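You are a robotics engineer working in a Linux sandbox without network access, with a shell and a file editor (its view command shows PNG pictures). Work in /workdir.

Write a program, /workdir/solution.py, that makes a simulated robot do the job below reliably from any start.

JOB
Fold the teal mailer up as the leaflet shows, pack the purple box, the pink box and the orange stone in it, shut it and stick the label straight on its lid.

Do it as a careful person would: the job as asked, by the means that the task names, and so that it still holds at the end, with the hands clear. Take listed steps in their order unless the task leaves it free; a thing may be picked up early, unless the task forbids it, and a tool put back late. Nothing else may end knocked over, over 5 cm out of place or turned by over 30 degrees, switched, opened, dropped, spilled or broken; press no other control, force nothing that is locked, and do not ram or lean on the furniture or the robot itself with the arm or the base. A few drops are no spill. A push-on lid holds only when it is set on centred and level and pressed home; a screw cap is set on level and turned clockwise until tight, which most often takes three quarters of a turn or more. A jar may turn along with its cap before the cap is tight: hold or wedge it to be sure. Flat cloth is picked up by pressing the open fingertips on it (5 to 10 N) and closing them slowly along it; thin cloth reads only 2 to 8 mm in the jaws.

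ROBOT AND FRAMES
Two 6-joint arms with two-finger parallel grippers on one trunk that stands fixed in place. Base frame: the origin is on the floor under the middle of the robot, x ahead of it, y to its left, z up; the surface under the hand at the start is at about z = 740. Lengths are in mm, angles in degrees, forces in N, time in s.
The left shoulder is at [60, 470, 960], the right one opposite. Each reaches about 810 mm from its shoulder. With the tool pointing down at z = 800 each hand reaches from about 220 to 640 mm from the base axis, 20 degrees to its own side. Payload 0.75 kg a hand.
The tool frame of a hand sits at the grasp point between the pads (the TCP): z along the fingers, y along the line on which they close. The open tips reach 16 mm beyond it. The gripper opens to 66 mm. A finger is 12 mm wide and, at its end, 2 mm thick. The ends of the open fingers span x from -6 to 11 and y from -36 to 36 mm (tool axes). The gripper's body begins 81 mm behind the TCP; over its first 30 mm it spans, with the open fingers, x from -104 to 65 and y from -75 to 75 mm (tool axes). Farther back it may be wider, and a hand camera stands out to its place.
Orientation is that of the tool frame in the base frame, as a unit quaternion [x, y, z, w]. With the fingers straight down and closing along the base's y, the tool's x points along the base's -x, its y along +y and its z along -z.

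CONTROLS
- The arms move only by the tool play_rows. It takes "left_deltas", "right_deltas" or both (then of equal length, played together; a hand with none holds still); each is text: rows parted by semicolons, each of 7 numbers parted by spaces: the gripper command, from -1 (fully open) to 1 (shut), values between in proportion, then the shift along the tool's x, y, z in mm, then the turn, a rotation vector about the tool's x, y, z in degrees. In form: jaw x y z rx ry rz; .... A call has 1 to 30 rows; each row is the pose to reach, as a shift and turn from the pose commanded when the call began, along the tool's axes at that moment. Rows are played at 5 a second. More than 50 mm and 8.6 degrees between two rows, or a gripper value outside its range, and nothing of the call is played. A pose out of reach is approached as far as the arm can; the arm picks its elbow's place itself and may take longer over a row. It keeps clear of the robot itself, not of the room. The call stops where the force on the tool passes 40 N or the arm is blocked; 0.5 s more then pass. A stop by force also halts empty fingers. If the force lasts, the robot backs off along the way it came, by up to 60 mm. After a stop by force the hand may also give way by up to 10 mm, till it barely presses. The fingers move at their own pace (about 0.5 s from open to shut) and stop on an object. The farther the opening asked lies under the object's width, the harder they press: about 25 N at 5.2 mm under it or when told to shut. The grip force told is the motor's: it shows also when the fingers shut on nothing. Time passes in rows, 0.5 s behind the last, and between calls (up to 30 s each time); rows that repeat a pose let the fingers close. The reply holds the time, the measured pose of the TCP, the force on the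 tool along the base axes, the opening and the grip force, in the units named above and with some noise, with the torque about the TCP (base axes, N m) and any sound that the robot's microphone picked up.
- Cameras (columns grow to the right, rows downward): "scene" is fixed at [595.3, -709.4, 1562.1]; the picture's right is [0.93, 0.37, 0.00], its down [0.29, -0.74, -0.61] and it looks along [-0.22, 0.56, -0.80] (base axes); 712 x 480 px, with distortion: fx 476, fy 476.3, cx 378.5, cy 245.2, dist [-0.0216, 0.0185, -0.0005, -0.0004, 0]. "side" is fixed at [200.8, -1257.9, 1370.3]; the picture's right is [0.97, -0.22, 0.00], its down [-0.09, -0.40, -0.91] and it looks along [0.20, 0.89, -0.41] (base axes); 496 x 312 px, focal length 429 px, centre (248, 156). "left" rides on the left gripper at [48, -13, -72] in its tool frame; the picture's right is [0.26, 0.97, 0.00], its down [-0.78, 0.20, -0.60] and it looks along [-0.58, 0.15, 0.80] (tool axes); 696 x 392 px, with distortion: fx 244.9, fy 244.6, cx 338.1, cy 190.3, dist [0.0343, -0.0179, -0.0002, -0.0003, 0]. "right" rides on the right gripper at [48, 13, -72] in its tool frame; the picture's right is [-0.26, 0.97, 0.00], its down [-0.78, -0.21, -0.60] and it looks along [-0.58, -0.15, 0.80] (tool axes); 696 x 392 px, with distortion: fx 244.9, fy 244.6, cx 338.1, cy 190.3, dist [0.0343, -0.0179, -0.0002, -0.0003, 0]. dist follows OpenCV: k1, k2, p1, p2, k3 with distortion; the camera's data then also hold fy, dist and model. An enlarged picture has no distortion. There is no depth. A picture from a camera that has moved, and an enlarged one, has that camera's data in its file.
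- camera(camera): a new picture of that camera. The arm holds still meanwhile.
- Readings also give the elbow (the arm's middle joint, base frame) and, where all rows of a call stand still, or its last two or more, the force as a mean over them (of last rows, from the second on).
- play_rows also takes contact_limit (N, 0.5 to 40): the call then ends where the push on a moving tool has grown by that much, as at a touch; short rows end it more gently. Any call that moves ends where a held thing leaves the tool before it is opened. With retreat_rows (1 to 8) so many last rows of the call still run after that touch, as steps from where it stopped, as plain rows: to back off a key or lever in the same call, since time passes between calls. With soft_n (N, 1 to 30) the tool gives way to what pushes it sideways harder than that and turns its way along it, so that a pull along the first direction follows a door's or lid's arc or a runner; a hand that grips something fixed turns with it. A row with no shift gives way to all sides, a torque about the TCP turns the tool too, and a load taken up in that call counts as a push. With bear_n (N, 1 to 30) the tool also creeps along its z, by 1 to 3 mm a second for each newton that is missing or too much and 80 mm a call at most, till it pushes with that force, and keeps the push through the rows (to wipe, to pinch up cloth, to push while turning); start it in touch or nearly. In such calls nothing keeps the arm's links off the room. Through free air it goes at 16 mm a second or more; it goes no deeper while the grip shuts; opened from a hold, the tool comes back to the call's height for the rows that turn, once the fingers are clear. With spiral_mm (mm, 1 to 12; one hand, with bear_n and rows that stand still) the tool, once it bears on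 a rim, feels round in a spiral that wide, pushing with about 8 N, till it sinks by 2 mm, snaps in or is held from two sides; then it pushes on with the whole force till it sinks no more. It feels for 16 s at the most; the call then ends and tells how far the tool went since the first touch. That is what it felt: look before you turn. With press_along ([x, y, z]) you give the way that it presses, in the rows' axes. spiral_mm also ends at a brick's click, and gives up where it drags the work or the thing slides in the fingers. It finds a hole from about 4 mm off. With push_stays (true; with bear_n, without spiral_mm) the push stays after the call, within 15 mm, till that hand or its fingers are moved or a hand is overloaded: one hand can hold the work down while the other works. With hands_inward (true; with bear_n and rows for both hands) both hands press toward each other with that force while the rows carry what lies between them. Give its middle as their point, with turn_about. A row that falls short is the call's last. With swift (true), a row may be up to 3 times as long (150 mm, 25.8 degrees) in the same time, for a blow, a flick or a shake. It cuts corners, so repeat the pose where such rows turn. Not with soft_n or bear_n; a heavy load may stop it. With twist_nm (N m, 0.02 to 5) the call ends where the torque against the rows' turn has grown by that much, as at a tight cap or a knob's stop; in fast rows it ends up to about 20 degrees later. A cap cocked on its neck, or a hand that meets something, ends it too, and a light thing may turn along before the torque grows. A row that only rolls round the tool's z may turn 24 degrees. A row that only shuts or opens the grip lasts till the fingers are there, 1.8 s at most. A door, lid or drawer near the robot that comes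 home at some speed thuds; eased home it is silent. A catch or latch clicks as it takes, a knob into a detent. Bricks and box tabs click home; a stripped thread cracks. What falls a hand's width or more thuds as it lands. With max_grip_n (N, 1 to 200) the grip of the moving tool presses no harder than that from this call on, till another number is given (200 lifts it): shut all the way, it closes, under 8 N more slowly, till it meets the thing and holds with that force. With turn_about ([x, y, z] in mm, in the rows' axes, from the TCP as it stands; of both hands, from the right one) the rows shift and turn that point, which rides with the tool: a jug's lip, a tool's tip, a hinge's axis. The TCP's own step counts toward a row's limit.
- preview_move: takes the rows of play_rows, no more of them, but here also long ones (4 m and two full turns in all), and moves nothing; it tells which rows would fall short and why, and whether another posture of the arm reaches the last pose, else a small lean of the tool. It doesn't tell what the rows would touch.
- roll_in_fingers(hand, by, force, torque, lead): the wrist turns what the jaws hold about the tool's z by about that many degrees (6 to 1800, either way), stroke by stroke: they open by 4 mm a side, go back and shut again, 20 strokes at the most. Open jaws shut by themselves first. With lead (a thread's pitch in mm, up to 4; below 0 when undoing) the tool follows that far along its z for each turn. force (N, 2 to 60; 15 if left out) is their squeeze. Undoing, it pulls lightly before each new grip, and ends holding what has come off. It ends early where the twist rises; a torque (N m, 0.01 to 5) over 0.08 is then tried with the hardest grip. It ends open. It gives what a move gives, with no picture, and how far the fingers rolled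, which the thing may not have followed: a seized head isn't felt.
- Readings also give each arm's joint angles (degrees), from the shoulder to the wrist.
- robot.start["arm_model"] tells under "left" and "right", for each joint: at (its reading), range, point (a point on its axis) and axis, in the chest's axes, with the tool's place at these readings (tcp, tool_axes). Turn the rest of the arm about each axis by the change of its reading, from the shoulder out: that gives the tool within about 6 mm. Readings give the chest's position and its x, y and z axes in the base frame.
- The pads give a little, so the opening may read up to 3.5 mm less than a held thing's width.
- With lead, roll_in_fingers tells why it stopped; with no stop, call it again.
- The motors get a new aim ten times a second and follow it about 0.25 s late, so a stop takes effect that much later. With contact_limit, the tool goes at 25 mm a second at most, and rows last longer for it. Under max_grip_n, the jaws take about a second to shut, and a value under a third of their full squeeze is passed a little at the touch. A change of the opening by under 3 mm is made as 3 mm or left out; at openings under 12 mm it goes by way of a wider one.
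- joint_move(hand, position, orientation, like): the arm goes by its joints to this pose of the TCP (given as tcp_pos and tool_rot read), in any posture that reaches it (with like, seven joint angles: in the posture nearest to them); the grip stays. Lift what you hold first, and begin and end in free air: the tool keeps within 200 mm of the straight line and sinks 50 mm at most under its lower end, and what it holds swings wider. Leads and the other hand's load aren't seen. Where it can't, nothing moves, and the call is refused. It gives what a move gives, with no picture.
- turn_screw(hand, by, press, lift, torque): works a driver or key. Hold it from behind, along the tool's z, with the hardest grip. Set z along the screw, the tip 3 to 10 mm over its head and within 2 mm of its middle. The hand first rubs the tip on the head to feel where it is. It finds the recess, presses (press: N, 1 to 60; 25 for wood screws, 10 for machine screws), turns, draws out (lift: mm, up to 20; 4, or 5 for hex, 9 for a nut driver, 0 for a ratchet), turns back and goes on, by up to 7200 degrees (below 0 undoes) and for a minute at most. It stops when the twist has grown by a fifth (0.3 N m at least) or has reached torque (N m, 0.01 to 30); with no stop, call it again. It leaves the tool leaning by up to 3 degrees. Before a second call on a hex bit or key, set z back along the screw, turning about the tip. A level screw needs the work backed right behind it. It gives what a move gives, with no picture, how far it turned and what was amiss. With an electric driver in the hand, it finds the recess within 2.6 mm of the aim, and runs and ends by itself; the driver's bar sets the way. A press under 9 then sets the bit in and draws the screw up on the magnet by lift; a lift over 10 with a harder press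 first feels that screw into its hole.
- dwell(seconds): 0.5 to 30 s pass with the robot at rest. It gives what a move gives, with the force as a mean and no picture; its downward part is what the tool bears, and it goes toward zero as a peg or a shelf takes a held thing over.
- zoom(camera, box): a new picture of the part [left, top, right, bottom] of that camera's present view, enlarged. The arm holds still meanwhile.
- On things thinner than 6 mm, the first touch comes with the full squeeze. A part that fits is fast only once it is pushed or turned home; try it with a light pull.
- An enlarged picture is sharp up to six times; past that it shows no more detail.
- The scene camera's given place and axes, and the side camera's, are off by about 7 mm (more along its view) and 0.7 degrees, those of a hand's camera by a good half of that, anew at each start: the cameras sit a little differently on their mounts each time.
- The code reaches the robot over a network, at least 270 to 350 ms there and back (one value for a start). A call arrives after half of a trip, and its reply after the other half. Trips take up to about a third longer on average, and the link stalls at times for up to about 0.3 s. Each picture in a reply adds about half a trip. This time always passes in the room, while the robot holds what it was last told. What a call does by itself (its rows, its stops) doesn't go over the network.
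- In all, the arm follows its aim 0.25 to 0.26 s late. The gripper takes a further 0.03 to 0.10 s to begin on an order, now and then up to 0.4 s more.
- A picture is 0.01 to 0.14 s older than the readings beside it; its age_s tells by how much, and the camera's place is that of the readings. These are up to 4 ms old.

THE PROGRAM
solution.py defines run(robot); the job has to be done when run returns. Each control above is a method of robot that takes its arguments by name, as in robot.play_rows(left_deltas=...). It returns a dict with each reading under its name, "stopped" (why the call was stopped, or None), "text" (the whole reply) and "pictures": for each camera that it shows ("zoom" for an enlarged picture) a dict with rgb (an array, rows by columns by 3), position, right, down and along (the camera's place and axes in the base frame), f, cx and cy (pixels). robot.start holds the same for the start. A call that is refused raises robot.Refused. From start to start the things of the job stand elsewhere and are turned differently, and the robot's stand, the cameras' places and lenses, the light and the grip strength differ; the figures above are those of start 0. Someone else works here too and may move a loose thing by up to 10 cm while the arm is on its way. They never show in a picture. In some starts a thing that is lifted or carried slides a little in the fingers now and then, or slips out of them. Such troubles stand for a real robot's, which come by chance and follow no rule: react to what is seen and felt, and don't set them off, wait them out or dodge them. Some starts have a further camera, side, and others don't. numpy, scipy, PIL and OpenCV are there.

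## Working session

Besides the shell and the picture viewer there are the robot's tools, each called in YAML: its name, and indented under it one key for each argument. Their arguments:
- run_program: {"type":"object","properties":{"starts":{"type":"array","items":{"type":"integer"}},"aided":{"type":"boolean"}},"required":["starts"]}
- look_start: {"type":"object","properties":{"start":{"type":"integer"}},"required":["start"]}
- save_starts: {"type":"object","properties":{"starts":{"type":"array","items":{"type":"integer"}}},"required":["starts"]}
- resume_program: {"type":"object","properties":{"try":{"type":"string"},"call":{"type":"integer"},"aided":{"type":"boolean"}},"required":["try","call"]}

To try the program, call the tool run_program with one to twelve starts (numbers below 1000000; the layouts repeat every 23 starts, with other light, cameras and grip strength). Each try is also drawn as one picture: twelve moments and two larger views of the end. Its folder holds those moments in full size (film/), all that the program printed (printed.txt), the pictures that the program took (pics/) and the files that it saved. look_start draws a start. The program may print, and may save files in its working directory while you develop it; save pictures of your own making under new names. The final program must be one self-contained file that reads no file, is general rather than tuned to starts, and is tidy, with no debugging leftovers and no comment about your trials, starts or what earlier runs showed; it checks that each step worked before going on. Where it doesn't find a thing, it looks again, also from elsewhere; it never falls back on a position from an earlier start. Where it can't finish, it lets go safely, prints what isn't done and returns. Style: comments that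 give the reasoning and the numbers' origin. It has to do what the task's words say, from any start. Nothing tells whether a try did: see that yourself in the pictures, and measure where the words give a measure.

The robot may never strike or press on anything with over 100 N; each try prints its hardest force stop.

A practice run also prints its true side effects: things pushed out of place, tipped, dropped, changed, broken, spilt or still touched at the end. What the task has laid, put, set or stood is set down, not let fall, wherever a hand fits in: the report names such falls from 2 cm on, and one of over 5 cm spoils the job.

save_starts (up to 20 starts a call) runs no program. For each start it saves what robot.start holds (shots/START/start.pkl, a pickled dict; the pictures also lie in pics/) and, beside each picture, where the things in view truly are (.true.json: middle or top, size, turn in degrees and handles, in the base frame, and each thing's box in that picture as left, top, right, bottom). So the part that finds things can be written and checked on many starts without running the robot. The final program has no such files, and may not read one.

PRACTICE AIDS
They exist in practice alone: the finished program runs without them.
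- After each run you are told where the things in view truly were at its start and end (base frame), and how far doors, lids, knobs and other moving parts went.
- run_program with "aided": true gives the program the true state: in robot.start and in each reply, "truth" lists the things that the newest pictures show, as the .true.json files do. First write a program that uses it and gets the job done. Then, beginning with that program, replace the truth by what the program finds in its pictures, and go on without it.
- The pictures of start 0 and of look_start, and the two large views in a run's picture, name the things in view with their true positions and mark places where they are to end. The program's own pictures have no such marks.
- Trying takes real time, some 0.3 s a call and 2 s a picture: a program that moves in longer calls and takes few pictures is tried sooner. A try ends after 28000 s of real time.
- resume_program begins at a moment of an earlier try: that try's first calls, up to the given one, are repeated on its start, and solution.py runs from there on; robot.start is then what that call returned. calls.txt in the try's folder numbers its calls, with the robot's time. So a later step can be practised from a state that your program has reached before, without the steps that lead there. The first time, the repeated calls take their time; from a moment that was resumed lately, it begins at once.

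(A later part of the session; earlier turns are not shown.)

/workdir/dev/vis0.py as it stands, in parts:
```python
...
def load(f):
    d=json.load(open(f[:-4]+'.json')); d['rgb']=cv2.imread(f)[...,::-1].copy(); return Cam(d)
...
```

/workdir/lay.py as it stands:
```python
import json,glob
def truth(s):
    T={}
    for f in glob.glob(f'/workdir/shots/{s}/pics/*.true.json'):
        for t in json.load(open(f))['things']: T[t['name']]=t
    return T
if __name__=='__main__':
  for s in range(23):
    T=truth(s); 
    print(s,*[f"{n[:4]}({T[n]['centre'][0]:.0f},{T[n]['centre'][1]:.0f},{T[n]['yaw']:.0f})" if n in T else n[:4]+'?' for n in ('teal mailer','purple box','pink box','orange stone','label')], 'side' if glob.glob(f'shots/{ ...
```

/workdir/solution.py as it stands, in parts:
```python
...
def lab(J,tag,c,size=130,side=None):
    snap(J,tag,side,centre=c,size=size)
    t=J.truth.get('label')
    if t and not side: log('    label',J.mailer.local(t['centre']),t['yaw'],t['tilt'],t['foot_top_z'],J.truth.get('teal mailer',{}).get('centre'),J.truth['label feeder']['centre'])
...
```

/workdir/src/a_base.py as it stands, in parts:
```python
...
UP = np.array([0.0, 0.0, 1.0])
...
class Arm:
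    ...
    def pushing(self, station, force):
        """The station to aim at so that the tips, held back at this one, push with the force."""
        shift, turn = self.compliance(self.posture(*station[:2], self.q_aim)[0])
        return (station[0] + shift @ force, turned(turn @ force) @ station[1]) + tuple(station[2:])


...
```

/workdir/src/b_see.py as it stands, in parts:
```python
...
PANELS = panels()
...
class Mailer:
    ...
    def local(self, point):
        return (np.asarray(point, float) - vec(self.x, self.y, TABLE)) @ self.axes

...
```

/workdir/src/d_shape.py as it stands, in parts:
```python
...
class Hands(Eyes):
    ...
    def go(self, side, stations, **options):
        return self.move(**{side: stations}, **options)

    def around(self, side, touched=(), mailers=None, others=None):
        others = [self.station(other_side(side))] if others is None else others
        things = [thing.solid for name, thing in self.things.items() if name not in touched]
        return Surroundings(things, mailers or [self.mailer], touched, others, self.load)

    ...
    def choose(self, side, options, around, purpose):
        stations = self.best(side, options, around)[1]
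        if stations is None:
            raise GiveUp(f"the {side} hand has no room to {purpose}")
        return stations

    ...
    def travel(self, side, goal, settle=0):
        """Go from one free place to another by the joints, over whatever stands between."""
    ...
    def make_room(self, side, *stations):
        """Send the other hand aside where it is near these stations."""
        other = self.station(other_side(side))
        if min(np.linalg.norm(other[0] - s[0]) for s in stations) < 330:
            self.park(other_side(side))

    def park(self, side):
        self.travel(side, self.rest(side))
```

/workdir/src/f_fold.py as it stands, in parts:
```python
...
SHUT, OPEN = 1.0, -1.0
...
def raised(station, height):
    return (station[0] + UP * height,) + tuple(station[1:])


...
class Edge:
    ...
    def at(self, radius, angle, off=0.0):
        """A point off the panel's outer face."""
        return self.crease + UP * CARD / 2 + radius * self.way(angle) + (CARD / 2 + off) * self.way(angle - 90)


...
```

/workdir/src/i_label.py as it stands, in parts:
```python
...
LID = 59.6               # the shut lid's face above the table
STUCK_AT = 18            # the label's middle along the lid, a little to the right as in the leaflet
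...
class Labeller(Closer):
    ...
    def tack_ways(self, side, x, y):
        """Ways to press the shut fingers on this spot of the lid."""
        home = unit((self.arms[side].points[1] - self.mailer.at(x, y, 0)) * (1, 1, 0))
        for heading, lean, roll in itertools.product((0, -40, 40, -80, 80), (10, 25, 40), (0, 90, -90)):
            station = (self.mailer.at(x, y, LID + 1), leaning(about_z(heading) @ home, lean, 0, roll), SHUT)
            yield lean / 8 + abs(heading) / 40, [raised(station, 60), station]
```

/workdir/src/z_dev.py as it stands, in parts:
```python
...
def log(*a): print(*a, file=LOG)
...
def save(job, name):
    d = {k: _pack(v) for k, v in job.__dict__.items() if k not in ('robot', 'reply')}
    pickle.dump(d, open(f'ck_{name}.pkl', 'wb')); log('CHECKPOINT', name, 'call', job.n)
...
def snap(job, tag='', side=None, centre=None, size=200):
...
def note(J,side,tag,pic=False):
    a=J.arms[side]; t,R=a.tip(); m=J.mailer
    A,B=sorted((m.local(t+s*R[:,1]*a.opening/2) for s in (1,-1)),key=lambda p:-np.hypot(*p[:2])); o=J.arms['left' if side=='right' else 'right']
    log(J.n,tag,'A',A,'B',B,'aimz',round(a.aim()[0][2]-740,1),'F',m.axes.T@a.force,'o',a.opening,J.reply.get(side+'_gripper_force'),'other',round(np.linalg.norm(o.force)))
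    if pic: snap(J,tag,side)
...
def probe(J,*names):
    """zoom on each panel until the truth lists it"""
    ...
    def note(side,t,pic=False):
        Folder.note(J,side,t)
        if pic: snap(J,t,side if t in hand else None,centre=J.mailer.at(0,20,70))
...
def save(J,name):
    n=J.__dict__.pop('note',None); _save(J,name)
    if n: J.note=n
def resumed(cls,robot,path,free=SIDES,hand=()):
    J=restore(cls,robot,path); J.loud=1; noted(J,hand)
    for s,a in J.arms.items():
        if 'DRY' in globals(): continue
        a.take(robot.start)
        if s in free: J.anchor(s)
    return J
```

```bash
cd /workdir && cat src/h_lid.py src/z_dev.py x.py dry.py build.py L
```

```text
# ---------------------------------------------------------------- the lid

def touching(mailer, name, spot, R, jaw=SHUT):
    """The station at which the fingers, with their tips over this spot, just touch the panel's outer face."""
    Q, t = mailer.frames()[name]
    finger = FINGER.points + (0, 16.5 * (1 - jaw), 0)
    local = np.vstack([finger, finger * (1, -1, 1)]) @ R.T @ Q + (*spot, 0)
    depth = local[inside(PANELS[name][3], local[:, :2]), 2].max()
    return t + Q @ vec(*spot, -CARD / 2 - depth), R, jaw


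class Closer(Packer):
    def lid_ways(self, mailer, tag):
        """Ways to take the upright lid from above, just under the flap's crease."""
        Q = mailer.frames()["lid"][0]
        for x, slant, roll in itertools.product((20, 45), (0, 15, 30), (0, 180)):
            R = turned(Q[:, 2] * slant * -TAGS[tag]) @ tool_axes(-Q[:, 1], Q[:, 2]) @ about_z(roll)
            station = (mailer.on("lid", TAGS[tag] * x, 200), R, jaw_for(40))
            yield slant / 8 + x / 10, [backed(station, 85), station]

    def wing_ways(self, mailer, tag, peak):
        """Ways to push a wing round with the shut fingers, from behind the upright lid."""
        s, name = TAGS[tag], "wing " + tag
        for lean, slant, roll in itertools.product((25, 40), (15, 30, 45), range(0, 360, 45)):
            arc = [touching(mailer.folded({name: a}), name, (s * 120, 176), leaning(-mailer.axes[:, 1], np.interp(a, [0, 100], [5, lean]), -s * slant, roll))
                   for a in np.linspace(mailer.angles[name] - 20, peak, 16)]
            yield 0, [raised(arc[0], 50)] + arc

    def fold_wing(self, side, peak):
        """One hand holds the lid while the other folds a wing."""
        tag, holder = TAG_OF[side], other_side(side)
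        name = "wing " + tag
        cost, work, hold = self.pair(side, self.wing_ways(self.mailer, tag, peak), [name], list(self.lid_ways(self.mailer, TAG_OF[holder])),
                                     ["lid", "flap"], swung(self.mailer, name, peak))
        if work is None:
            raise GiveUp(f"the hands have no room to fold the {name}")
        self.report(side, cost, work, hold)
        above, *arc = work
        self.make_room(side, above)
        self.travel(side, above)
        self.take_hold(holder, *hold)
        self.bear_down(holder, 4)
        self.go(side, arc[:1], step=15)
        self.go(side, arc[1:], step=10, free=False)
        self.note(side, "peak", True)
        rest = rest_after(peak)
        back = arc[:int(len(arc) * (rest + 5) / (peak + 20)) - 1:-1]
        self.go(side, back + [backed(back[-1], 50)], step=15)
        self.mailer = self.mailer.folded({name: rest})
        self.let_go(holder, 85)

    def steady_ways(self, mailer, tag):
        """Ways to press the box on the table by the outer edge of a side wall."""
        s = TAGS[tag]
        for lean, roll in itertools.product((20, 30, 40), (0, 180)):
            station = (mailer.at(s * 91, -10, 62.5), leaning(s * mailer.axes[:, 0], lean, 0, roll), SHUT)
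            yield abs(lean - 30) / 5, [raised(station, 50), station]

    def flap_ways(self, mailer, tag):
        """Ways to pinch the flap and bend it forward. The lid is left where it stands."""
        Q = mailer.frames()["flap"][0]
        for x, slant, roll, peak in itertools.product((10, 30), (0, 15, 30), (0, 180), (100, 90, 80)):
            R = turned(Q[:, 2] * slant * -TAGS[tag]) @ tool_axes(-Q[:, 1], Q[:, 2]) @ about_z(roll)
            grip = (mailer.on("flap", TAGS[tag] * x, 228), R, jaw_for(40))
            arc = [carried(grip, "flap", mailer, mailer.folded({"flap": a})) for a in np.linspace(mailer.angles["flap"], peak, 9)[1:]]
            yield slant / 8 + (100 - peak), [backed(grip, 60), grip] + arc

    def steadied(self, side, ways, purpose):
        """Plan work on the lid, bring the hand to its start, and have the other hand press the box down."""
        tag = TAG_OF[other_side(side)]
        wall = [f"{name} {tag}" for name in ("outer", "top", "inner", "front ear", "back ear", "wing")]
        cost, work, hold = self.pair(side, ways(self.mailer, TAG_OF[side]), branch("lid"), list(self.steady_ways(self.mailer, tag)), wall, [self.mailer])
        if work is None:
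            why(self, side, ways(self.mailer, TAG_OF[side]), self.around(side, branch("lid"), others=[]))
            raise GiveUp(f"the hands have no room to {purpose}")
        self.report(side, cost, work, hold)
        self.make_room(side, work[0])
        self.travel(side, work[0])
        self.press(other_side(side), hold)
        return work

    def fold_flap(self, side):
        above, grip, *arc = self.steadied(side, self.flap_ways, "fold the flap")
        self.take_hold(side, above, grip)
        self.go(side, arc, turn=5, free=False)
        self.note(side, "peak", True); probe(self, "lid", "flap")
        self.go(side, arc[-2:3:-1], turn=5, free=False)
        self.let_go(side)
        self.mailer = self.mailer.folded({"flap": rest_after(np.linalg.norm(turn_of(arc[-1][1] @ grip[1].T)))})
        self.lift_off(other_side(side))

    def shut_ways(self, mailer, tag):
        """The near finger bends the flap down and in, so that it passes inside the front wall; the far one takes the lid home."""
        s, rear = TAGS[tag], mailer.axes[:, 1]
        for x, slant, roll in itertools.product((10, 30), (0, 15, 30), (0, 180)):
            def tips(lid, flap):
                shape = mailer.folded({"lid": lid, "flap": flap})
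                return shape.on("flap", s * x, np.interp(lid, [15, 50, 64, 73], [252, 244, 243, 233]), -CARD / 2), shape.on("lid", s * x, 181, -CARD / 2)

            def station(near, far):
                across = unit(far - near)
                R = turned(across * s * slant) @ tool_axes(cross(across, mailer.axes[:, 0]), across) @ about_z(roll)
                return (near + far) / 2 - R[:, 2] * 5 * sind(slant), R, jaw_for(np.linalg.norm(far - near))

            span = 66 * unit(rear + 0.3 * UP)
            stations = [station(tips(*a)[0], tips(*a)[0] + span) for a in ((0, mailer.angles["flap"] - 12), (4, 60), (14, 75), (28, 88), (40, 98))]
            stations += [station(*tips(*a)) for a in ((48, 108), (50, 118), (58, 118), (66, 114), (73, 104))]
            stations += [station(tips(lid, 90)[1] - opening * (rear * cosd(lean) + UP * sind(lean)), tips(lid, 90)[1])
                         for lid, opening, lean in ((81, 44, 12), (90, 50, 8))]
            yield slant / 8, [raised(stations[0], 35)] + stations

    def shut(self, side):
        arm = self.arms[side]
        above, *path = self.steadied(side, self.shut_ways, "shut the lid")
        self.go(side, path[:1], step=15)
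        for part in (path[1:7], path[7:9], path[9:10], path[10:11], path[11:]):
            self.go(side, part, step=5, turn=3, glide=True, free=False)
            self.note(side, "shut", True); probe(self, "lid", "flap")
        self.go(side, [arm.pushing(path[-1], -8 * UP)], step=4, free=False)
        self.note(side, "home", True); probe(self, "lid", "flap")
        self.go(side, [path[-1], raised(path[-1], 70)], step=10, free=False)
        self.mailer = self.mailer.folded({"lid": 90, "flap": 90})
        self.lift_off(other_side(side))

# ---------------------------------------------------------------- development only
import pickle, os, time, traceback
np.set_printoptions(precision=1, suppress=True, linewidth=220)
LOG = open('log.txt', 'a', buffering=1)
def log(*a): print(*a, file=LOG)
_call = Rig.call
def _counted(self, name, **k):
    r = _call(self, name, **k)
    self.n = getattr(self, 'n', 0) + 1
    odd=[l for l in r['text'].split('\n') if l.strip() and not l.startswith(('left_', 'right_', 'chest', 't:')) and 'allow a turn' not in l]
    if odd and name not in ('camera','zoom') and (r.get('stopped') or any(w in r['text'] for w in ('out of reach','micro','sound','click','thud','heard')) or getattr(self,'loud',0)): log('  !', self.n, odd, {k:v for k,v in r.items() if 'sound' in k or 'hear' in k})
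    if 'truth' in r:
        self.truth = getattr(self, 'truth', {})
        for t in r['truth']: self.truth[t['name'].replace('teal mailer ', '')] = dict(t, n=self.n)
    return r
Rig.call = _counted
def _pack(v):
    if type(v).__name__ in globals() and isinstance(globals()[type(v).__name__],type) and type(v).__module__==_pack.__module__: return ('__obj',type(v).__name__,_pack(v.__dict__))
    if isinstance(v,dict): return {k:_pack(x) for k,x in v.items()}
    if type(v) in (list,tuple): return type(v)(_pack(x) for x in v)
    return v
def _unpack(v):
    if type(v) is tuple and len(v)==3 and isinstance(v[0],str) and v[0]=='__obj':
        o=globals()[v[1]].__new__(globals()[v[1]]); o.__dict__.update(_unpack(v[2])); return o
    if isinstance(v,dict): return {k:_unpack(x) for k,x in v.items()}
    if type(v) in (list,tuple): return type(v)(_unpack(x) for x in v)
    return v
def save(job, name):
    d = {k: _pack(v) for k, v in job.__dict__.items() if k not in ('robot', 'reply')}
    pickle.dump(d, open(f'ck_{name}.pkl', 'wb')); log('CHECKPOINT', name, 'call', job.n)
def restore(cls, robot, path):
    d = _unpack(pickle.load(open('/workdir/runs/' + path, 'rb'))); job = cls.__new__(cls); job.__dict__.update(d); job.robot = robot; job.reply = robot.start
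    for s, a in d['arms'].items():
        if isinstance(a,dict): job.arms[s] = Arm.__new__(Arm); job.arms[s].extra_lead = np.zeros((2, 6)); job.arms[s].__dict__.update(a)
    if isinstance(d['mailer'],dict): job.mailer = Mailer(0, 0, 0); job.mailer.__dict__.update(d['mailer'])
    return job
def angles(job, tag=''):
    T = job.truth; m = T.get('teal mailer')
    log(job.n, tag, 'T:', m['centre'], m['yaw'], m['tilt'], {k.replace('left ', 'L').replace('right ', 'R').replace(' wall', ''): round(t['now']) for k, t in T.items() if 'now' in t and t['n'] == job.n and abs(t['now']-job.__dict__.setdefault('told',{}).get(k,0)) > 1.5})
    job.__dict__.setdefault('told',{}).update({k:t['now'] for k,t in T.items() if 'now' in t and t['n']==job.n and abs(t['now']-job.told.get(k,0))>1.5})
def snap(job, tag='', side=None, centre=None, size=200):
    if side: v = job.look(side)
    else:
        if not hasattr(job, 'scene0'): w = job.look('scene'); job.scene0 = (w.p, w.R, w.f, w.centre)
        p, R, f, c = job.scene0; q = ((job.mailer.at(0, 20, 40) if centre is None else centre) - p) @ R; u = q[:2] / q[2] * f + c; h = size * f[0] / q[2]
        v = job.look('scene', [max(0, u[0] - h), max(0, u[1] - h * .7), min(712, u[0] + h), min(480, u[1] + h * .7)])
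    os.makedirs('s', exist_ok=True); cv2.imwrite(f's/{job.n:04d}_{tag}.png', v.rgb[..., ::-1])
    if hasattr(job, 'truth'): angles(job, tag)
    return v
def state(job, side, tag=''):
    a = job.arms[side]; t, R = a.tip()
    log(job.n, tag, side[0], 'tip', job.mailer.local(t), 'lag', job.mailer.axes.T @ (t - a.aim()[0]), 'F', job.mailer.axes.T @ a.force, 'q', a.q.round(), 'o', a.opening)
def H(J, z, y): return J.mailer.axes @ tool_axes(z, y)
def F(J, p, R, which=0, o=0): return (J.mailer.at(*p) - which * o / 2 * R[:, 1], R, jaw_for(o))
def retruth(J):
    m=J.truth['teal mailer']; J.mailer.x,J.mailer.y=m['centre'][:2]; J.mailer.yaw=m['yaw']
def pick(J,side,p,z,y):
    """of the two rolls, the one with the wrist nearest its middle"""
    a=J.arms[side]; best=None
    for s in (1,-1):
        R=H(J,z,s*np.array(y,float)); q,m=a.posture(J.mailer.at(*p),R,a.q)
        c=m*50+abs(q[5])
        if best is None or c<best[0]: best=(c,R)
    return best[1]

def face(J,z,x):
    z=unit(z); return H(J,z,cross(z,np.array(x,float)))

def note(J,side,tag,pic=False):
    a=J.arms[side]; t,R=a.tip(); m=J.mailer
    A,B=sorted((m.local(t+s*R[:,1]*a.opening/2) for s in (1,-1)),key=lambda p:-np.hypot(*p[:2])); o=J.arms['left' if side=='right' else 'right']
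    log(J.n,tag,'A',A,'B',B,'aimz',round(a.aim()[0][2]-740,1),'F',m.axes.T@a.force,'o',a.opening,J.reply.get(side+'_gripper_force'),'other',round(np.linalg.norm(o.force)))
    if pic: snap(J,tag,side)
Folder.note=note
def peer(J,side,eye,target,roll,q0):
    a=J.arms[side]; al=unit(target-eye)
    r=unit(cross(al,UP)); C=np.column_stack([r,cross(al,r),al])@about_z(roll); R=C@a.lens_axes.T
    tip=eye-R@a.lens+R@TIP; q,m=a.posture(tip+UP*100,R,np.array(q0,float)); assert m<2
    J.play({side:[(a.q_aim+(q-a.q_aim)*f,-1) for f in np.linspace(0,1,30)[1:]]}); J.go(side,[(tip,R)],settle=1)
def closeup(J,side,point,size,tag):
    a=J.arms[side]; p,R=a.camera_pose(a.q); q=(point-p)@R; u=q[:2]/q[2]*245+(338,190); h=size*245/q[2]
    h=min(h,340); u=np.clip(u,(h,h*.56),(696-h,392-h*.56)); v=J.look(side,[u[0]-h,u[1]-h*.56,u[0]+h,u[1]+h*.56]); os.makedirs('s',exist_ok=True)
    im=v.rgb[..., ::-1]
    if v.R[2,1]>0: im=im[::-1,::-1]
    cv2.imwrite(f's/{J.n:04d}_{tag}.png',im); angles(J,tag)
TN={'front':'front wall','back':'back wall','lid':'lid','flap':'tuck flap'}
for t,w in (('L','left'),('R','right')):
    TN.update({f'front ear {t}':f'{w} front ear',f'back ear {t}':f'{w} back ear',f'outer {t}':f'{w} outer wall',f'top {t}':f'{w} wall top',f'inner {t}':f'{w} inner wall',f'wing {t}':f'{w} lid wing'})
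def see(J,tag,side=None,**need):
    snap(J,tag,side)
    if 'DRY' in globals(): return
    retruth(J)
    for k,v in TN.items():
        if v in J.truth and 'now' in J.truth[v] and J.truth[v]['n']==J.n: J.mailer.angles[k]=J.truth[v]['now']
    for k,v in need.items(): assert J.mailer.angles[k.replace('_',' ')]>v,k
def brief(J,side,st):
    q,room=J.arms[side].postures(st); R=J.mailer.axes.T@st[1][1]
    return f"{side[0]} room {room.min():.0f} at {J.mailer.local(st[1][0]).round()} z {R[:,2].round(2).tolist()} x {R[:,0].round(1).tolist()}"
def report(J,side,cost,work,hold): log('   plan',round(cost,1),brief(J,side,work),'|',brief(J,other_side(side),hold))
Hands.report=report
_choose=Hands.choose
def _logged(self,side,options,around,purpose):
    st=_choose(self,side,options,around,purpose); log('   plan',purpose,brief(self,side,st),'gap',round(min(around.clearance(s) for s in some(st))),'n',len(st)); return st
Hands.choose=_logged
def true_things(J,layout):
    T=pickle.load(open('/workdir/truths.pkl','rb'))[layout]; l=T['label']; c=vec(*l['centre'])+about_z(l['yaw'])[:,1]*37
    J.things={'feeder':Thing((*c[:2],778),l['yaw'],(120,118,76)),'label':Thing((*l['centre'][:2],812),l['yaw'],(100,92,8))}
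    for n,size in GOODS.items():
        t=getattr(J,'truth',{}).get(n,T[n]); J.things[n]=Thing(t['centre'],t['yaw']+90*(n=='orange stone'),size)
def why(J,side,options,around,top=12):
    a=J.arms[side]; rows=[]
    for k,(c,st) in enumerate(options):
        q,room=a.postures(st); gaps=[]
        for s in st:
            palm,f=hand_points(s); h=np.vstack([palm,f])
            g={'table':palm[:,2].min()-743,'plate':plate_distance(h),'card':hand_distance(s,around.points),'thing':min([t.distance(h).min() for t in around.things]+[99]),'hand':min([min(hand_distance(o,h),hand_distance(s,np.vstack(hand_points(o))))-4 for o in around.others]+[99])}
            gaps.append(g)
        w={n:(round(min(g[n] for g in gaps)),int(np.argmin([g[n] for g in gaps]))) for n in gaps[0] if min(g[n] for g in gaps)<20}
        R=J.mailer.axes.T@st[-1][1]
        rows.append((-min([room.min()]+[v[0] for v in w.values()]),k,f"c {c:.0f} room {room.min():.0f}@{room.argmin()} q {q[room.argmin()].round()} z {R[:,2].round(2).tolist()} x {R[:,0].round(1).tolist()} {w}"))
    for r in sorted(rows)[:top]: log(r[1],r[2])
_choose2=Hands.choose
def _why(self,side,options,around,purpose):
    options=list(options)
    try: return _choose2(self,side,options,around,purpose)
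    except GiveUp: why(self,side,options,around); raise
Hands.choose=_why

def show(J,*names):
    log('    ',{n:(round(J.truth[TN[n]]['now'],1) if J.truth[TN[n]]['n']==J.n else '-') for n in names if TN[n] in J.truth})
def probe(J,*names):
    """zoom on each panel until the truth lists it"""
    got={}
    if 'DRY' in globals(): return
    for n in names:
        if n in got: continue
        c=PANELS[n][3].mean(0); w=J.mailer.on(n,*c)
        p,R,f,cc=J.scene0; q=(w-p)@R; u=q[:2]/q[2]*f+cc
        J.look('scene',[u[0]-14,u[1]-10,u[0]+14,u[1]+10])
        got.update({k:round(J.truth[TN[k]]['now'],1) for k in names if TN[k] in J.truth and J.truth[TN[k]]['n']==J.n}); got.setdefault(n,'-')
    log('    ',got); J.mailer.angles.update({k:v for k,v in got.items() if v!='-'})
def noted(J,hand=()):
    def note(side,t,pic=False):
        Folder.note(J,side,t)
        if pic: snap(J,t,side if t in hand else None,centre=J.mailer.at(0,20,70))
    J.note=note
_save=save
def save(J,name):
    n=J.__dict__.pop('note',None); _save(J,name)
    if n: J.note=n
def resumed(cls,robot,path,free=SIDES,hand=()):
    J=restore(cls,robot,path); J.loud=1; noted(J,hand)
    for s,a in J.arms.items():
        if 'DRY' in globals(): continue
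        a.take(robot.start)
        if s in free: J.anchor(s)
    return J
def lab(J,tag,c,size=130,side=None):
    snap(J,tag,side,centre=c,size=size)
    t=J.truth.get('label')
    if t and not side: log('    label',J.mailer.local(t['centre']),t['yaw'],t['tilt'],t['foot_top_z'],J.truth.get('teal mailer',{}).get('centre'),J.truth['label feeder']['centre'])
def run(robot):
    J=resumed(Labeller,robot,'070_start22/ck_shut.pkl')
    J.mailer.angles.update(lid=90,flap=90); m=J.mailer
    l=J.things.pop('label'); side='right'; arm=J.arms[side]; c=vec(*l.middle[:2],835)
    J.things={'feeder':Thing(J.things['feeder'].middle+l.axes[:,1]*8,l.yaw,(120,118,76))}
    def st(k): log(k,'opening',arm.opening,m.axes.T@arm.force,m.local(arm.tip()[0]))
    cost,ws,tack=J.pair(side,J.label_ways(l),list(PANELS),list(J.tack_ways('left',STUCK_AT,10)),list(PANELS),[m]); log(cost,brief(J,'left',tack),brief(J,side,ws[:3]),brief(J,side,ws[4:]))
    before,at,grip,up,over,laid,out=ws
    J.travel(side,before); J.go(side,[at],step=8,settle=1); lab(J,'at',c)
    J.go(side,[grip]*4,step=5,glide=True,max_grip_n=200); lab(J,'pinch',c)
    J.go(side,[raised(grip,25)],step=3,free=False); lab(J,'peel',c)
    J.go(side,[up],step=8,free=False); lab(J,'up',c)
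    J.travel(side,over); c=m.at(10,0,70)
    J.go(side,[raised(laid,10)],step=8); J.go(side,[laid],step=4,settle=1); st('laid'); lab(J,'laid',c)
    save(J,'laid')
    J.press('left',tack); lab(J,'tack',c)
    save(J,'tack')
    J.go(side,[backed(laid,0,jaw_for(10))]*3,free=False); st('open'); lab(J,'open',c)
    for k in (5,10,15,25,40):
        J.go(side,[backed(laid,k,jaw_for(10))],step=3,free=False); st(k); lab(J,'out',c)
    J.lift_off('left'); lab(J,'off',c)
    save(J,'off')
"""dry run of solution.py on an ideal robot (no physics): catches crashes and reach problems"""
import runpy,pickle,sys,os,numpy as np,shutil
from scipy.spatial.transform import Rotation
shutil.rmtree('/tmp/dry',ignore_errors=True); os.makedirs('/tmp/dry'); os.chdir('/tmp/dry')
G=runpy.run_path('/workdir/solution.py'); G=G['run'].__globals__
START=pickle.load(open('/workdir/shots/%s/start.pkl'%(sys.argv[1] if len(sys.argv)>1 else 22),'rb'))
class Fake:
    Refused=RuntimeError; start=START; dry=True
jobs=[]
def call(self,name,**k):
    self.n=getattr(self,'n',0)+1; r=dict(START,stopped=None,text=''); r.pop('truth',None)
    if name in('camera','zoom'): r['pictures']=dict(r['pictures'],zoom=r['pictures'][k['camera']])
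    for t in ('left_deltas','right_deltas'):
        if t in k:
            rows=np.array([[float(v) for v in x.split()] for x in k[t].split(';')]); assert len(rows)<=30
            self.rows=getattr(self,'rows',0)+len(rows)
    self.reply=r; return r
G['Rig'].call=call
send=G['Rig'].send
def send2(self,rows,options):
    ok=send(self,rows,options)
    for s in rows:
        a=self.arms[s]; a.q=a.q_aim.copy(); a.way=np.zeros(6); a.tcp,a.tcp_axes=a.chain(a.q)[:2]; a.opening=max(33*(1-a.jaw),2.4)
    return ok
G['Rig'].send=send2
G['angles']=lambda *a,**k:None
G['DRY']=True
G['calibrate']=lambda arms,m,S,seats:(m,[])
try: G['run'](Fake()); print('dry run ok')
finally:
    if '-v' in sys.argv: print(open('log.txt').read())
import sys,glob
src=''.join(open(f).read() for f in sorted(glob.glob('/workdir/src/[a-y]_*.py')))
if len(sys.argv)>1: src+=open('/workdir/src/z_dev.py').read()+'\n'+open(sys.argv[1]).read()
compile(src,'solution.py','exec'); open('/workdir/solution.py','w').write(src)
#!/bin/bash
# last run: log + montage of snaps
d=$(ls -d /workdir/runs/* | tail -1); echo $d; cat $d/log.txt | cut -c1-${W:-330}; tail -5 $d/printed.txt
ls $d/s/*.png >/dev/null 2>&1 && python3 /workdir/mont.py ${1:-4} ${2:-400} $d/s/*.png
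```

```bash
cd /workdir && ls runs/079_start22 && cat runs/079_start22/printed.txt | head -50; python3 -c "
import pickle
T=pickle.load(open('truths.pkl','rb'))
for k,v in T[22].items(): print(k,v)
"; python3 lay.py
```

```text
calls.txt
ck_laid.pkl
ck_off.pkl
ck_tack.pkl
film
film.png
log.txt
pics
printed.txt
s
solution.py
teal mailer {'name': 'teal mailer', 'centre': [352.0, -22.0, 741.0], 'size': [186.0, 105.0, 3.0], 'yaw': -92.0, 'tilt': 0, 'foot_top_z': [740.0, 743.0], 'box': [222, 24, 359, 134]}
purple box {'name': 'purple box', 'centre': [481.0, 242.0, 748.0], 'size': [118.0, 28.0, 16.0], 'yaw': -166.0, 'tilt': 0, 'foot_top_z': [740.0, 756.0], 'box': [403, 188, 412, 213]}
teal mailer inside {'name': 'teal mailer inside', 'top': [356.0, -22.0, 743.0], 'size': [142.0, 78.0], 'yaw': -92.0}
pink box {'name': 'pink box', 'centre': [259.0, -388.0, 748.0], 'size': [78.0, 40.0, 16.0], 'yaw': -93.0, 'tilt': 0, 'foot_top_z': [740.0, 756.0], 'box': [-13, -51, 20, -27]}
orange stone {'name': 'orange stone', 'centre': [404.0, -512.0, 749.0], 'size': [53.0, 83.0, 18.0], 'yaw': -100.0, 'tilt': 0, 'foot_top_z': [740.0, 758.0], 'box': [-65, 34, -43, 85]}
label {'name': 'label', 'centre': [342.0, -363.0, 815.0], 'size': [100.0, 92.0, 0.0], 'yaw': -90.0, 'tilt': 0, 'foot_top_z': [814.0, 816.0], 'box': [-65, -46, 33, 88]}
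label feeder {'name': 'label feeder', 'centre': [379.0, -364.0, 777.0], 'size': [120.0, 118.0, 75.0], 'yaw': -90.0, 'tilt': 0, 'foot_top_z': [740.0, 815.0], 'box': [-71, -9, 91, 122]}
teal mailer right inner wall {'name': 'teal mailer right inner wall', 'centre': [347.0, -209.0, 741.0], 'handles': [[346.0, -229.0, 741.0]], 'moves': 'turns', 'axis': [-1.0, 0.03, 0.0], 'pivot': [348.0, -180.0, 741.0], 'now': 0.0, 'shut_open': [90.0, 0.0], 'box': [117, -1, 176, 91]}
teal mailer front wall {'name': 'teal mailer front wall', 'centre': [271.0, -20.0, 741.0], 'moves': 'turns', 'axis': [0.03, 1.0, 0.0], 'pivot': [299.0, -21.0, 741.0], 'now': -0.0, 'shut_open': [90.0, 0.0], 'box': [224, -32, 371, 67]}
teal mailer right wall top {'name': 'teal mailer right wall top', 'centre': [348.0, -177.0, 741.0], 'moves': 'turns', 'axis': [-1.0, 0.03, 0.0], 'pivot': [348.0, -173.0, 741.0], 'now': 0.0, 'shut_open': [90.0, 0.0], 'box': [168, 11, 181, 93]}
teal mailer left front ear {'name': 'teal mailer left front ear', 'centre': [275.0, 93.0, 741.0], 'handles': [[279.0, 110.0, 741.0]], 'moves': 'turns', 'axis': [1.0, -0.03, 0.0], 'pivot': [272.0, 70.0, 741.0], 'now': -0.0, 'shut_open': [90.0, 0.0], 'box': [357, 21, 400, 74]}
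teal mailer left outer wall {'name': 'teal mailer left outer wall', 'centre': [355.0, 100.0, 741.0], 'moves': 'turns', 'axis': [1.0, -0.03, 0.0], 'pivot': [354.0, 71.0, 741.0], 'now': -0.0, 'shut_open': [90.0, 0.0], 'box': [339, 67, 397, 143]}
teal mailer right outer wall {'name': 'teal mailer right outer wall', 'centre': [349.0, -145.0, 741.0], 'moves': 'turns', 'axis': [-1.0, 0.03, 0.0], 'pivot': [349.0, -115.0, 741.0], 'now': -0.0, 'shut_open': [90.0, 0.0], 'box': [172, 9, 223, 105]}
teal mailer left wall top {'name': 'teal mailer left wall top', 'centre': [356.0, 133.0, 741.0], 'moves': 'turns', 'axis': [1.0, -0.03, 0.0], 'pivot': [356.0, 129.0, 741.0], 'now': 0.0, 'shut_open': [90.0, 0.0], 'box': [373, 81, 399, 141]}
teal mailer right front ear {'name': 'teal mailer right front ear', 'centre': [269.0, -133.0, 741.0], 'handles': [[272.0, -150.0, 741.0]], 'moves': 'turns', 'axis': [-1.0, 0.03, 0.0], 'pivot': [267.0, -110.0, 741.0], 'now': -0.0, 'shut_open': [90.0, 0.0], 'box': [182, -35, 226, 23]}
teal mailer back wall {'name': 'teal mailer back wall', 'centre': [434.0, -24.0, 741.0], 'moves': 'turns', 'axis': [-0.03, -1.0, 0.0], 'pivot': [404.0, -24.0, 741.0], 'now': -0.0, 'shut_open': [90.0, 0.0], 'box': [224, 106, 338, 163]}
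0 teal(381,49,-98) purp(580,199,20) pink(355,-234,34) oran(581,-182,150) labe(453,-355,-90) side
1 teal(351,30,-58) purp(395,362,-48) pink(281,-380,-35) oran(314,-218,92) labe(472,-249,-108) side
2 teal(399,59,-20) purp(297,378,162) pink(260,-95,17) oran(294,-320,62) labe(442,-296,-88) side
3 teal(376,25,-98) purp(508,326,2) pink(448,-295,95) oran(545,-173,-21) labe(529,-357,-110) side
4 teal(301,-17,-107) purp(244,231,1) pink(230,-417,86) oran(429,-262,146) labe(331,-420,-68) side
5 teal(394,-1,12) purp(337,313,18) pink(319,-443,2) oran(356,-308,-178) labe(438,-372,-74) side
6 teal(424,191,-52) purp(380,442,-11) pink(350,-108,-104) oran(436,-104,-16) labe(427,-298,-99) side
7 teal(303,18,-108) purp(400,328,-10) pink(293,-352,-120) oran(288,-235,48) labe(408,-267,-109) side
8 teal(323,133,-91) purp(458,416,160) pink(297,-286,-3) oran(535,-92,90) labe(421,-211,-90) side
9 teal(437,146,69) purp(372,387,77) pink(305,-273,-58) oran(419,-168,-131) labe(422,-352,-85) side
10 teal(344,-70,-93) purp(391,240,153) pink(262,-416,25) oran(324,-319,-69) labe(447,-293,-100) side
11 teal(446,136,117) purp(401,390,118) pink(369,-229,36) oran(436,-375,-9) labe(542,-172,-80) side
12 teal(325,-34,-79) purp(369,262,164) pink(334,-389,-89) oran(340,-503,-156) labe(474,-346,-102) side
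13 teal(348,19,-62) purp(394,367,179) pink(472,-389,47) oran(338,-230,-71) labe(494,-239,-88) side
14 teal(290,113,-97) purp(358,374,8) pink(250,-313,132) oran(405,-95,164) labe(346,-230,-98) side
15 teal(362,59,-66) purp(357,342,98) pink(302,-375,-5) oran(325,-241,-36) labe(490,-303,-64) side
16 teal(411,126,-68) purp(503,397,-157) pink(421,-117,-25) oran(579,-117,106) labe(515,-282,-84) side
17 teal(343,92,-67) purp(541,377,-80) pink(330,-287,38) oran(330,-158,5) labe(493,-103,-88) side
18 teal(358,-63,-100) purp(313,223,40) pink(338,-461,-130) oran(319,-571,-67) labe(430,-477,-97) side
19 teal(365,91,-89) purp(353,401,27) pink(457,-286,51) oran(309,-181,44) labe(477,-117,-101) side
20 teal(345,138,52) purp(347,383,129) pink(371,-79,-77) oran(351,-309,-117) labe(443,-279,-85) side
21 teal(319,-85,-80) purp(374,215,131) pink(237,-374,144) oran(352,-450,-17) labe(455,-327,-90) side
22 teal(352,-22,-92) purp(481,242,-166) pink(259,-388,-93) oran(404,-512,-100) labe(342,-363,-90) side
```

View /workdir/start0/pics/000_scene.png

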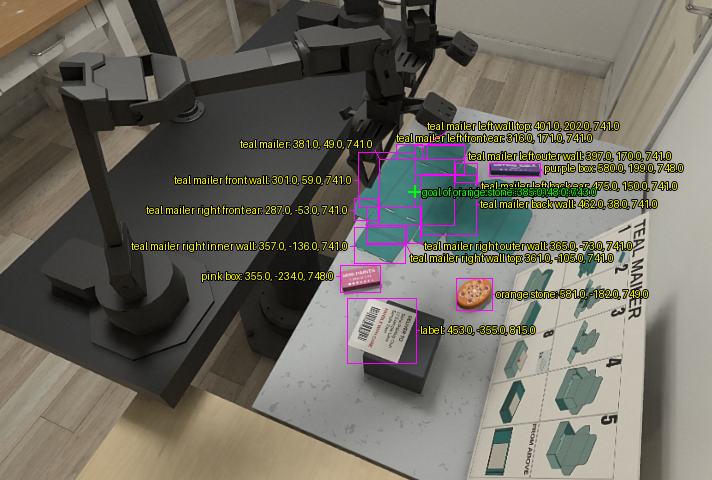

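```bash
cd /workdir && cat >> src/i_label.py <<'EOF'

    def smooth_ways(self, side):
        """Ways to dab the whole label, from the middle outwards. Wiping would drag the light box along."""
        spots = sorted(itertools.product((-41, -21, 0, 21, 41), (-33, 0, 33)), key=lambda spot: (abs(spot[1]), abs(spot[0])))
        for cost, (_, (_, R, _)) in self.tack_ways(side, STUCK_AT, 0):
            dabs = [(self.mailer.at(STUCK_AT + x, y, LID + 1), R, SHUT) for x, y in spots]
            yield cost + 40 * (1 + R[2, 2]), [raised(dabs[0], 60)] + dabs

    def smooth(self, side):
        above, *dabs = self.choose(side, self.smooth_ways(side), self.around(side, PANELS), "press the label on")
        self.make_room(side, above)
        self.travel(side, above)
        for dab in dabs:
            pressed = self.arms[side].pushing(dab, -12 * UP)
            self.go(side, [raised(dab, 8), dab, pressed, pressed, pressed], step=8, free=False)
            self.note(side, "dab")
            self.go(side, [dab, raised(dab, 8)], step=8, free=False)
        self.go(side, [raised(dab, 70)])
EOF
cat > x.py <<'EOF'
def run(robot):
    J=resumed(Labeller,robot,'079_start22/ck_off.pkl')
    m=J.mailer; c=m.at(10,0,70)
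    lab(J,'before',c,90); probe(J,'lid')
    J.park('right')
    J.smooth('left')
    J.park('left')
    lab(J,'after',c,90); probe(J,'lid')
    log(J.truth['label'])
    save(J,'done')
EOF
python3 build.py x.py && python3 dry.py 22
```

```text
Traceback (most recent call last):
  File "/workdir/dry.py", line 29, in <module>
    try: G['run'](Fake()); print('dry run ok')
         ~~~~~~~~^^^^^^^^
  File "/workdir/solution.py", line 1899, in run
    lab(J,'before',c,90); probe(J,'lid')
    ^^^
NameError: name 'lab' is not defined
```

```bash
cd /workdir && cat >> src/z_dev.py <<'EOF'
def lab(J,tag,c,size=130,side=None):
    snap(J,tag,side,centre=c,size=size)
    t=J.truth.get('label')
    if t and not side: log('    label',J.mailer.local(t['centre']),t['yaw'],t['tilt'],t['foot_top_z'],J.truth.get('teal mailer',{}).get('centre'))
EOF
python3 build.py x.py && python3 dry.py 22
```

```text
dry run ok
```

resume_program:
  try: "079_start22"
  call: 440
  aided: true

```text
start 22: the program ran to its end; ended at 1146 s after 41 calls; force stops 0; side effects: none; picture: runs/080_start22/film.png
truly, at the start (base frame, mm): teal mailer middle [352.0, -22.0, 741.0], turned -92.0 degrees; purple box middle [481.0, 242.0, 748.0], turned -166.0 degrees; teal mailer inside top [356.0, -22.0, 743.0], turned -92.0 degrees; pink box middle [259.0, -388.0, 748.0], turned -93.0 degrees; orange stone middle [404.0, -512.0, 749.0], turned -100.0 degrees; label middle [342.0, -363.0, 815.0], turned -90.0 degrees; label feeder middle [379.0, -364.0, 777.0], turned -90.0 degrees; teal mailer right inner wall middle [347.0, -209.0, 741.0], turned to 0.0 degrees (shut 90.0, open 0.0); teal mailer front wall middle [271.0, -20.0, 741.0], turned to -0.0 degrees (shut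 90.0, open 0.0); teal mailer right wall top middle [348.0, -177.0, 741.0], turned to 0.0 degrees (shut 90.0, open 0.0); teal mailer left front ear middle [275.0, 93.0, 741.0], turned to -0.0 degrees (shut 90.0, open 0.0); teal mailer left outer wall middle [355.0, 100.0, 741.0], turned to -0.0 degrees (shut 90.0, open 0.0); teal mailer right outer wall middle [349.0, -145.0, 741.0], turned to -0.0 degrees (shut 90.0, open 0.0); teal mailer left wall top middle [356.0, 133.0, 741.0], turned to 0.0 degrees (shut 90.0, open 0.0); teal mailer right front ear middle [269.0, -133.0, 741.0], turned to -0.0 degrees (shut 90.0, open 0.0); teal mailer back wall middle [434.0, -24.0, 741.0], turned to -0.0 degrees (shut 90.0, open 0.0)
truly, at the end (base frame, mm): label middle [433.0, -23.0, 799.0], turned -83.0 degrees; label feeder middle [380.0, -364.0, 777.0], turned -90.0 degrees; teal mailer left wall top middle [418.0, 87.0, 799.0], turned to 93.0 degrees (shut 90.0, open 0.0); teal mailer right wall top middle [440.0, -92.0, 799.0], turned to 94.2 degrees (shut 90.0, open 0.0); teal mailer left outer wall middle [418.0, 90.0, 771.0], turned to 89.5 degrees (shut 90.0, open 0.0); teal mailer left inner wall middle [419.0, 83.0, 771.0], turned to 86.3 degrees (shut 90.0, open 0.0); teal mailer left lid wing middle [420.0, 78.0, 776.0], turned to 90.5 degrees (shut 90.0, open 0.0); mailer leaflet middle [668.0, -341.0, 873.0], turned -94.0 degrees; teal mailer right outer wall middle [441.0, -96.0, 771.0], turned to 89.5 degrees (shut 90.0, open 0.0); teal mailer right inner wall middle [440.0, -89.0, 771.0], turned to 85.1 degrees (shut 90.0, open 0.0); teal mailer right lid wing middle [440.0, -84.0, 776.0], turned to 91.1 degrees (shut 90.0, open 0.0)
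truly, parts that move: teal mailer right inner wall turns from 90 (shut) to 0 (open) degrees: 0 at the start, 0 to 85.1 on the way, 85.1 at the end; teal mailer front wall turns from 90 (shut) to 0 (open) degrees: -0 at the start, -0 to 89.3 on the way, 89.3 at the end; teal mailer right wall top turns from 90 (shut) to 0 (open) degrees: 0 at the start, 0 to 94.2 on the way, 94.2 at the end; teal mailer left front ear turns from 90 (shut) to 0 (open) degrees: -0 at the start, -0 to 89.4 on the way, 89.4 at the end; teal mailer left outer wall turns from 90 (shut) to 0 (open) degrees: -0 at the start, -0 to 89.5 on the way, 89.5 at the end; teal mailer right outer wall turns from 90 (shut) to 0 (open) degrees: -0 at the start, -0 to 89.5 on the way, 89.5 at the end; teal mailer left wall top turns from 90 (shut) to 0 (open) degrees: 0 at the start, 0 to 93 on the way, 93 at the end; teal mailer right front ear turns from 90 (shut) to 0 (open) degrees: -0 at the start, -0 to 89.5 on the way, 89.5 at the end
```

```bash
cd /workdir && W=200 ./L 2 600
```

```text
/workdir/runs/080_start22
443 before T: [426.0, 2.0, 741.0] -83.0 0 {}
    label [20.3  1.5 59. ] -83.0 3 [797.0, 802.0] [426.0, 2.0, 741.0]
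     {'lid': 91.5}
   plan press the label on l room 25 at [18. -0. 61.] z [0.37, 0.21, -0.91] x [-0.8, -0.5, -0.4] gap 46 n 16
448 dab A [17.9  0.7 61.8] B [17.9  0.7 61.8] aimz 36.5 F [-2.  -1.  17.5] o 0.0 19.8 other 3
450 dab A [-3.3 -0.6 61.5] B [-3.3 -0.6 61.5] aimz 37.7 F [-2.2 -2.2 17.4] o 0.0 19.3 other 2
452 dab A [37.  -0.5 62.3] B [37.  -0.5 62.3] aimz 35.2 F [-8.5 -5.3 20.8] o 0.0 19.7 other 2
454 dab A [-22.7  -0.9  61.2] B [-22.7  -0.9  61.2] aimz 38.8 F [-2.8 -2.1 16.8] o 0.0 20.0 other 1
456 dab A [58.3  0.2 62. ] B [58.3  0.2 62. ] aimz 33.9 F [-5.7 -2.6 18.4] o 0.0 19.7 other 1
458 dab A [ 17.4 -32.4  59.8] B [ 17.4 -32.4  59.8] aimz 37.6 F [ 3.   1.2 17.9] o 0.0 19.4 other 1
460 dab A [16.9 31.5 63.6] B [16.9 31.5 63.6] aimz 35.3 F [-7.2 -5.  19.7] o 0.0 19.7 other 1
462 dab A [ -2.7 -33.3  59.9] B [ -2.7 -33.3  59.9] aimz 38.8 F [ 2.9  1.2 17.4] o 0.0 19.4 other 0
464 dab A [-3.4 31.5 63.3] B [-3.4 31.5 63.3] aimz 36.5 F [-6.2 -4.4 24.9] o 0.0 19.6 other 1
466 dab A [ 38.2 -32.8  61. ] B [ 38.2 -32.8  61. ] aimz 36.3 F [-1.6 -1.3 18.6] o 0.0 19.9 other 1
468 dab A [38.9 32.5 63.5] B [38.9 32.5 63.5] aimz 34.0 F [-4.8 -3.6 17.8] o 0.0 19.9 other 0
470 dab A [-24.  -32.   59.6] B [-24.  -32.   59.6] aimz 39.9 F [-0.9 -0.1 19.3] o 0.0 19.4 other 1
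472 dab A [-23.3  31.9  63.1] B [-23.3  31.9  63.1] aimz 37.6 F [-3.9 -4.2 19. ] o 0.0 19.8 other 1
474 dab A [ 56.4 -34.5  60.7] B [ 56.4 -34.5  60.7] aimz 35.0 F [-7.3 -2.4 19.3] o 0.0 19.2 other 1
476 dab A [58.6 31.9 63.4] B [58.6 31.9 63.4] aimz 32.7 F [-9.2 -5.1 19.4] o 0.0 19.7 other 1
480 after T: [429.0, -3.0, 741.0] -83.0 0 {}
    label [25.7  3.9 59. ] -83.0 3 [797.0, 801.0] [429.0, -3.0, 741.0]
     {'lid': '-'}
{'name': 'label', 'centre': [433.0, -23.0, 799.0], 'size': [100.0, 92.0, 0.0], 'yaw': -83.0, 'tilt': 3, 'foot_top_z': [797.0, 801.0], 'n': 481}
CHECKPOINT done call 481
```

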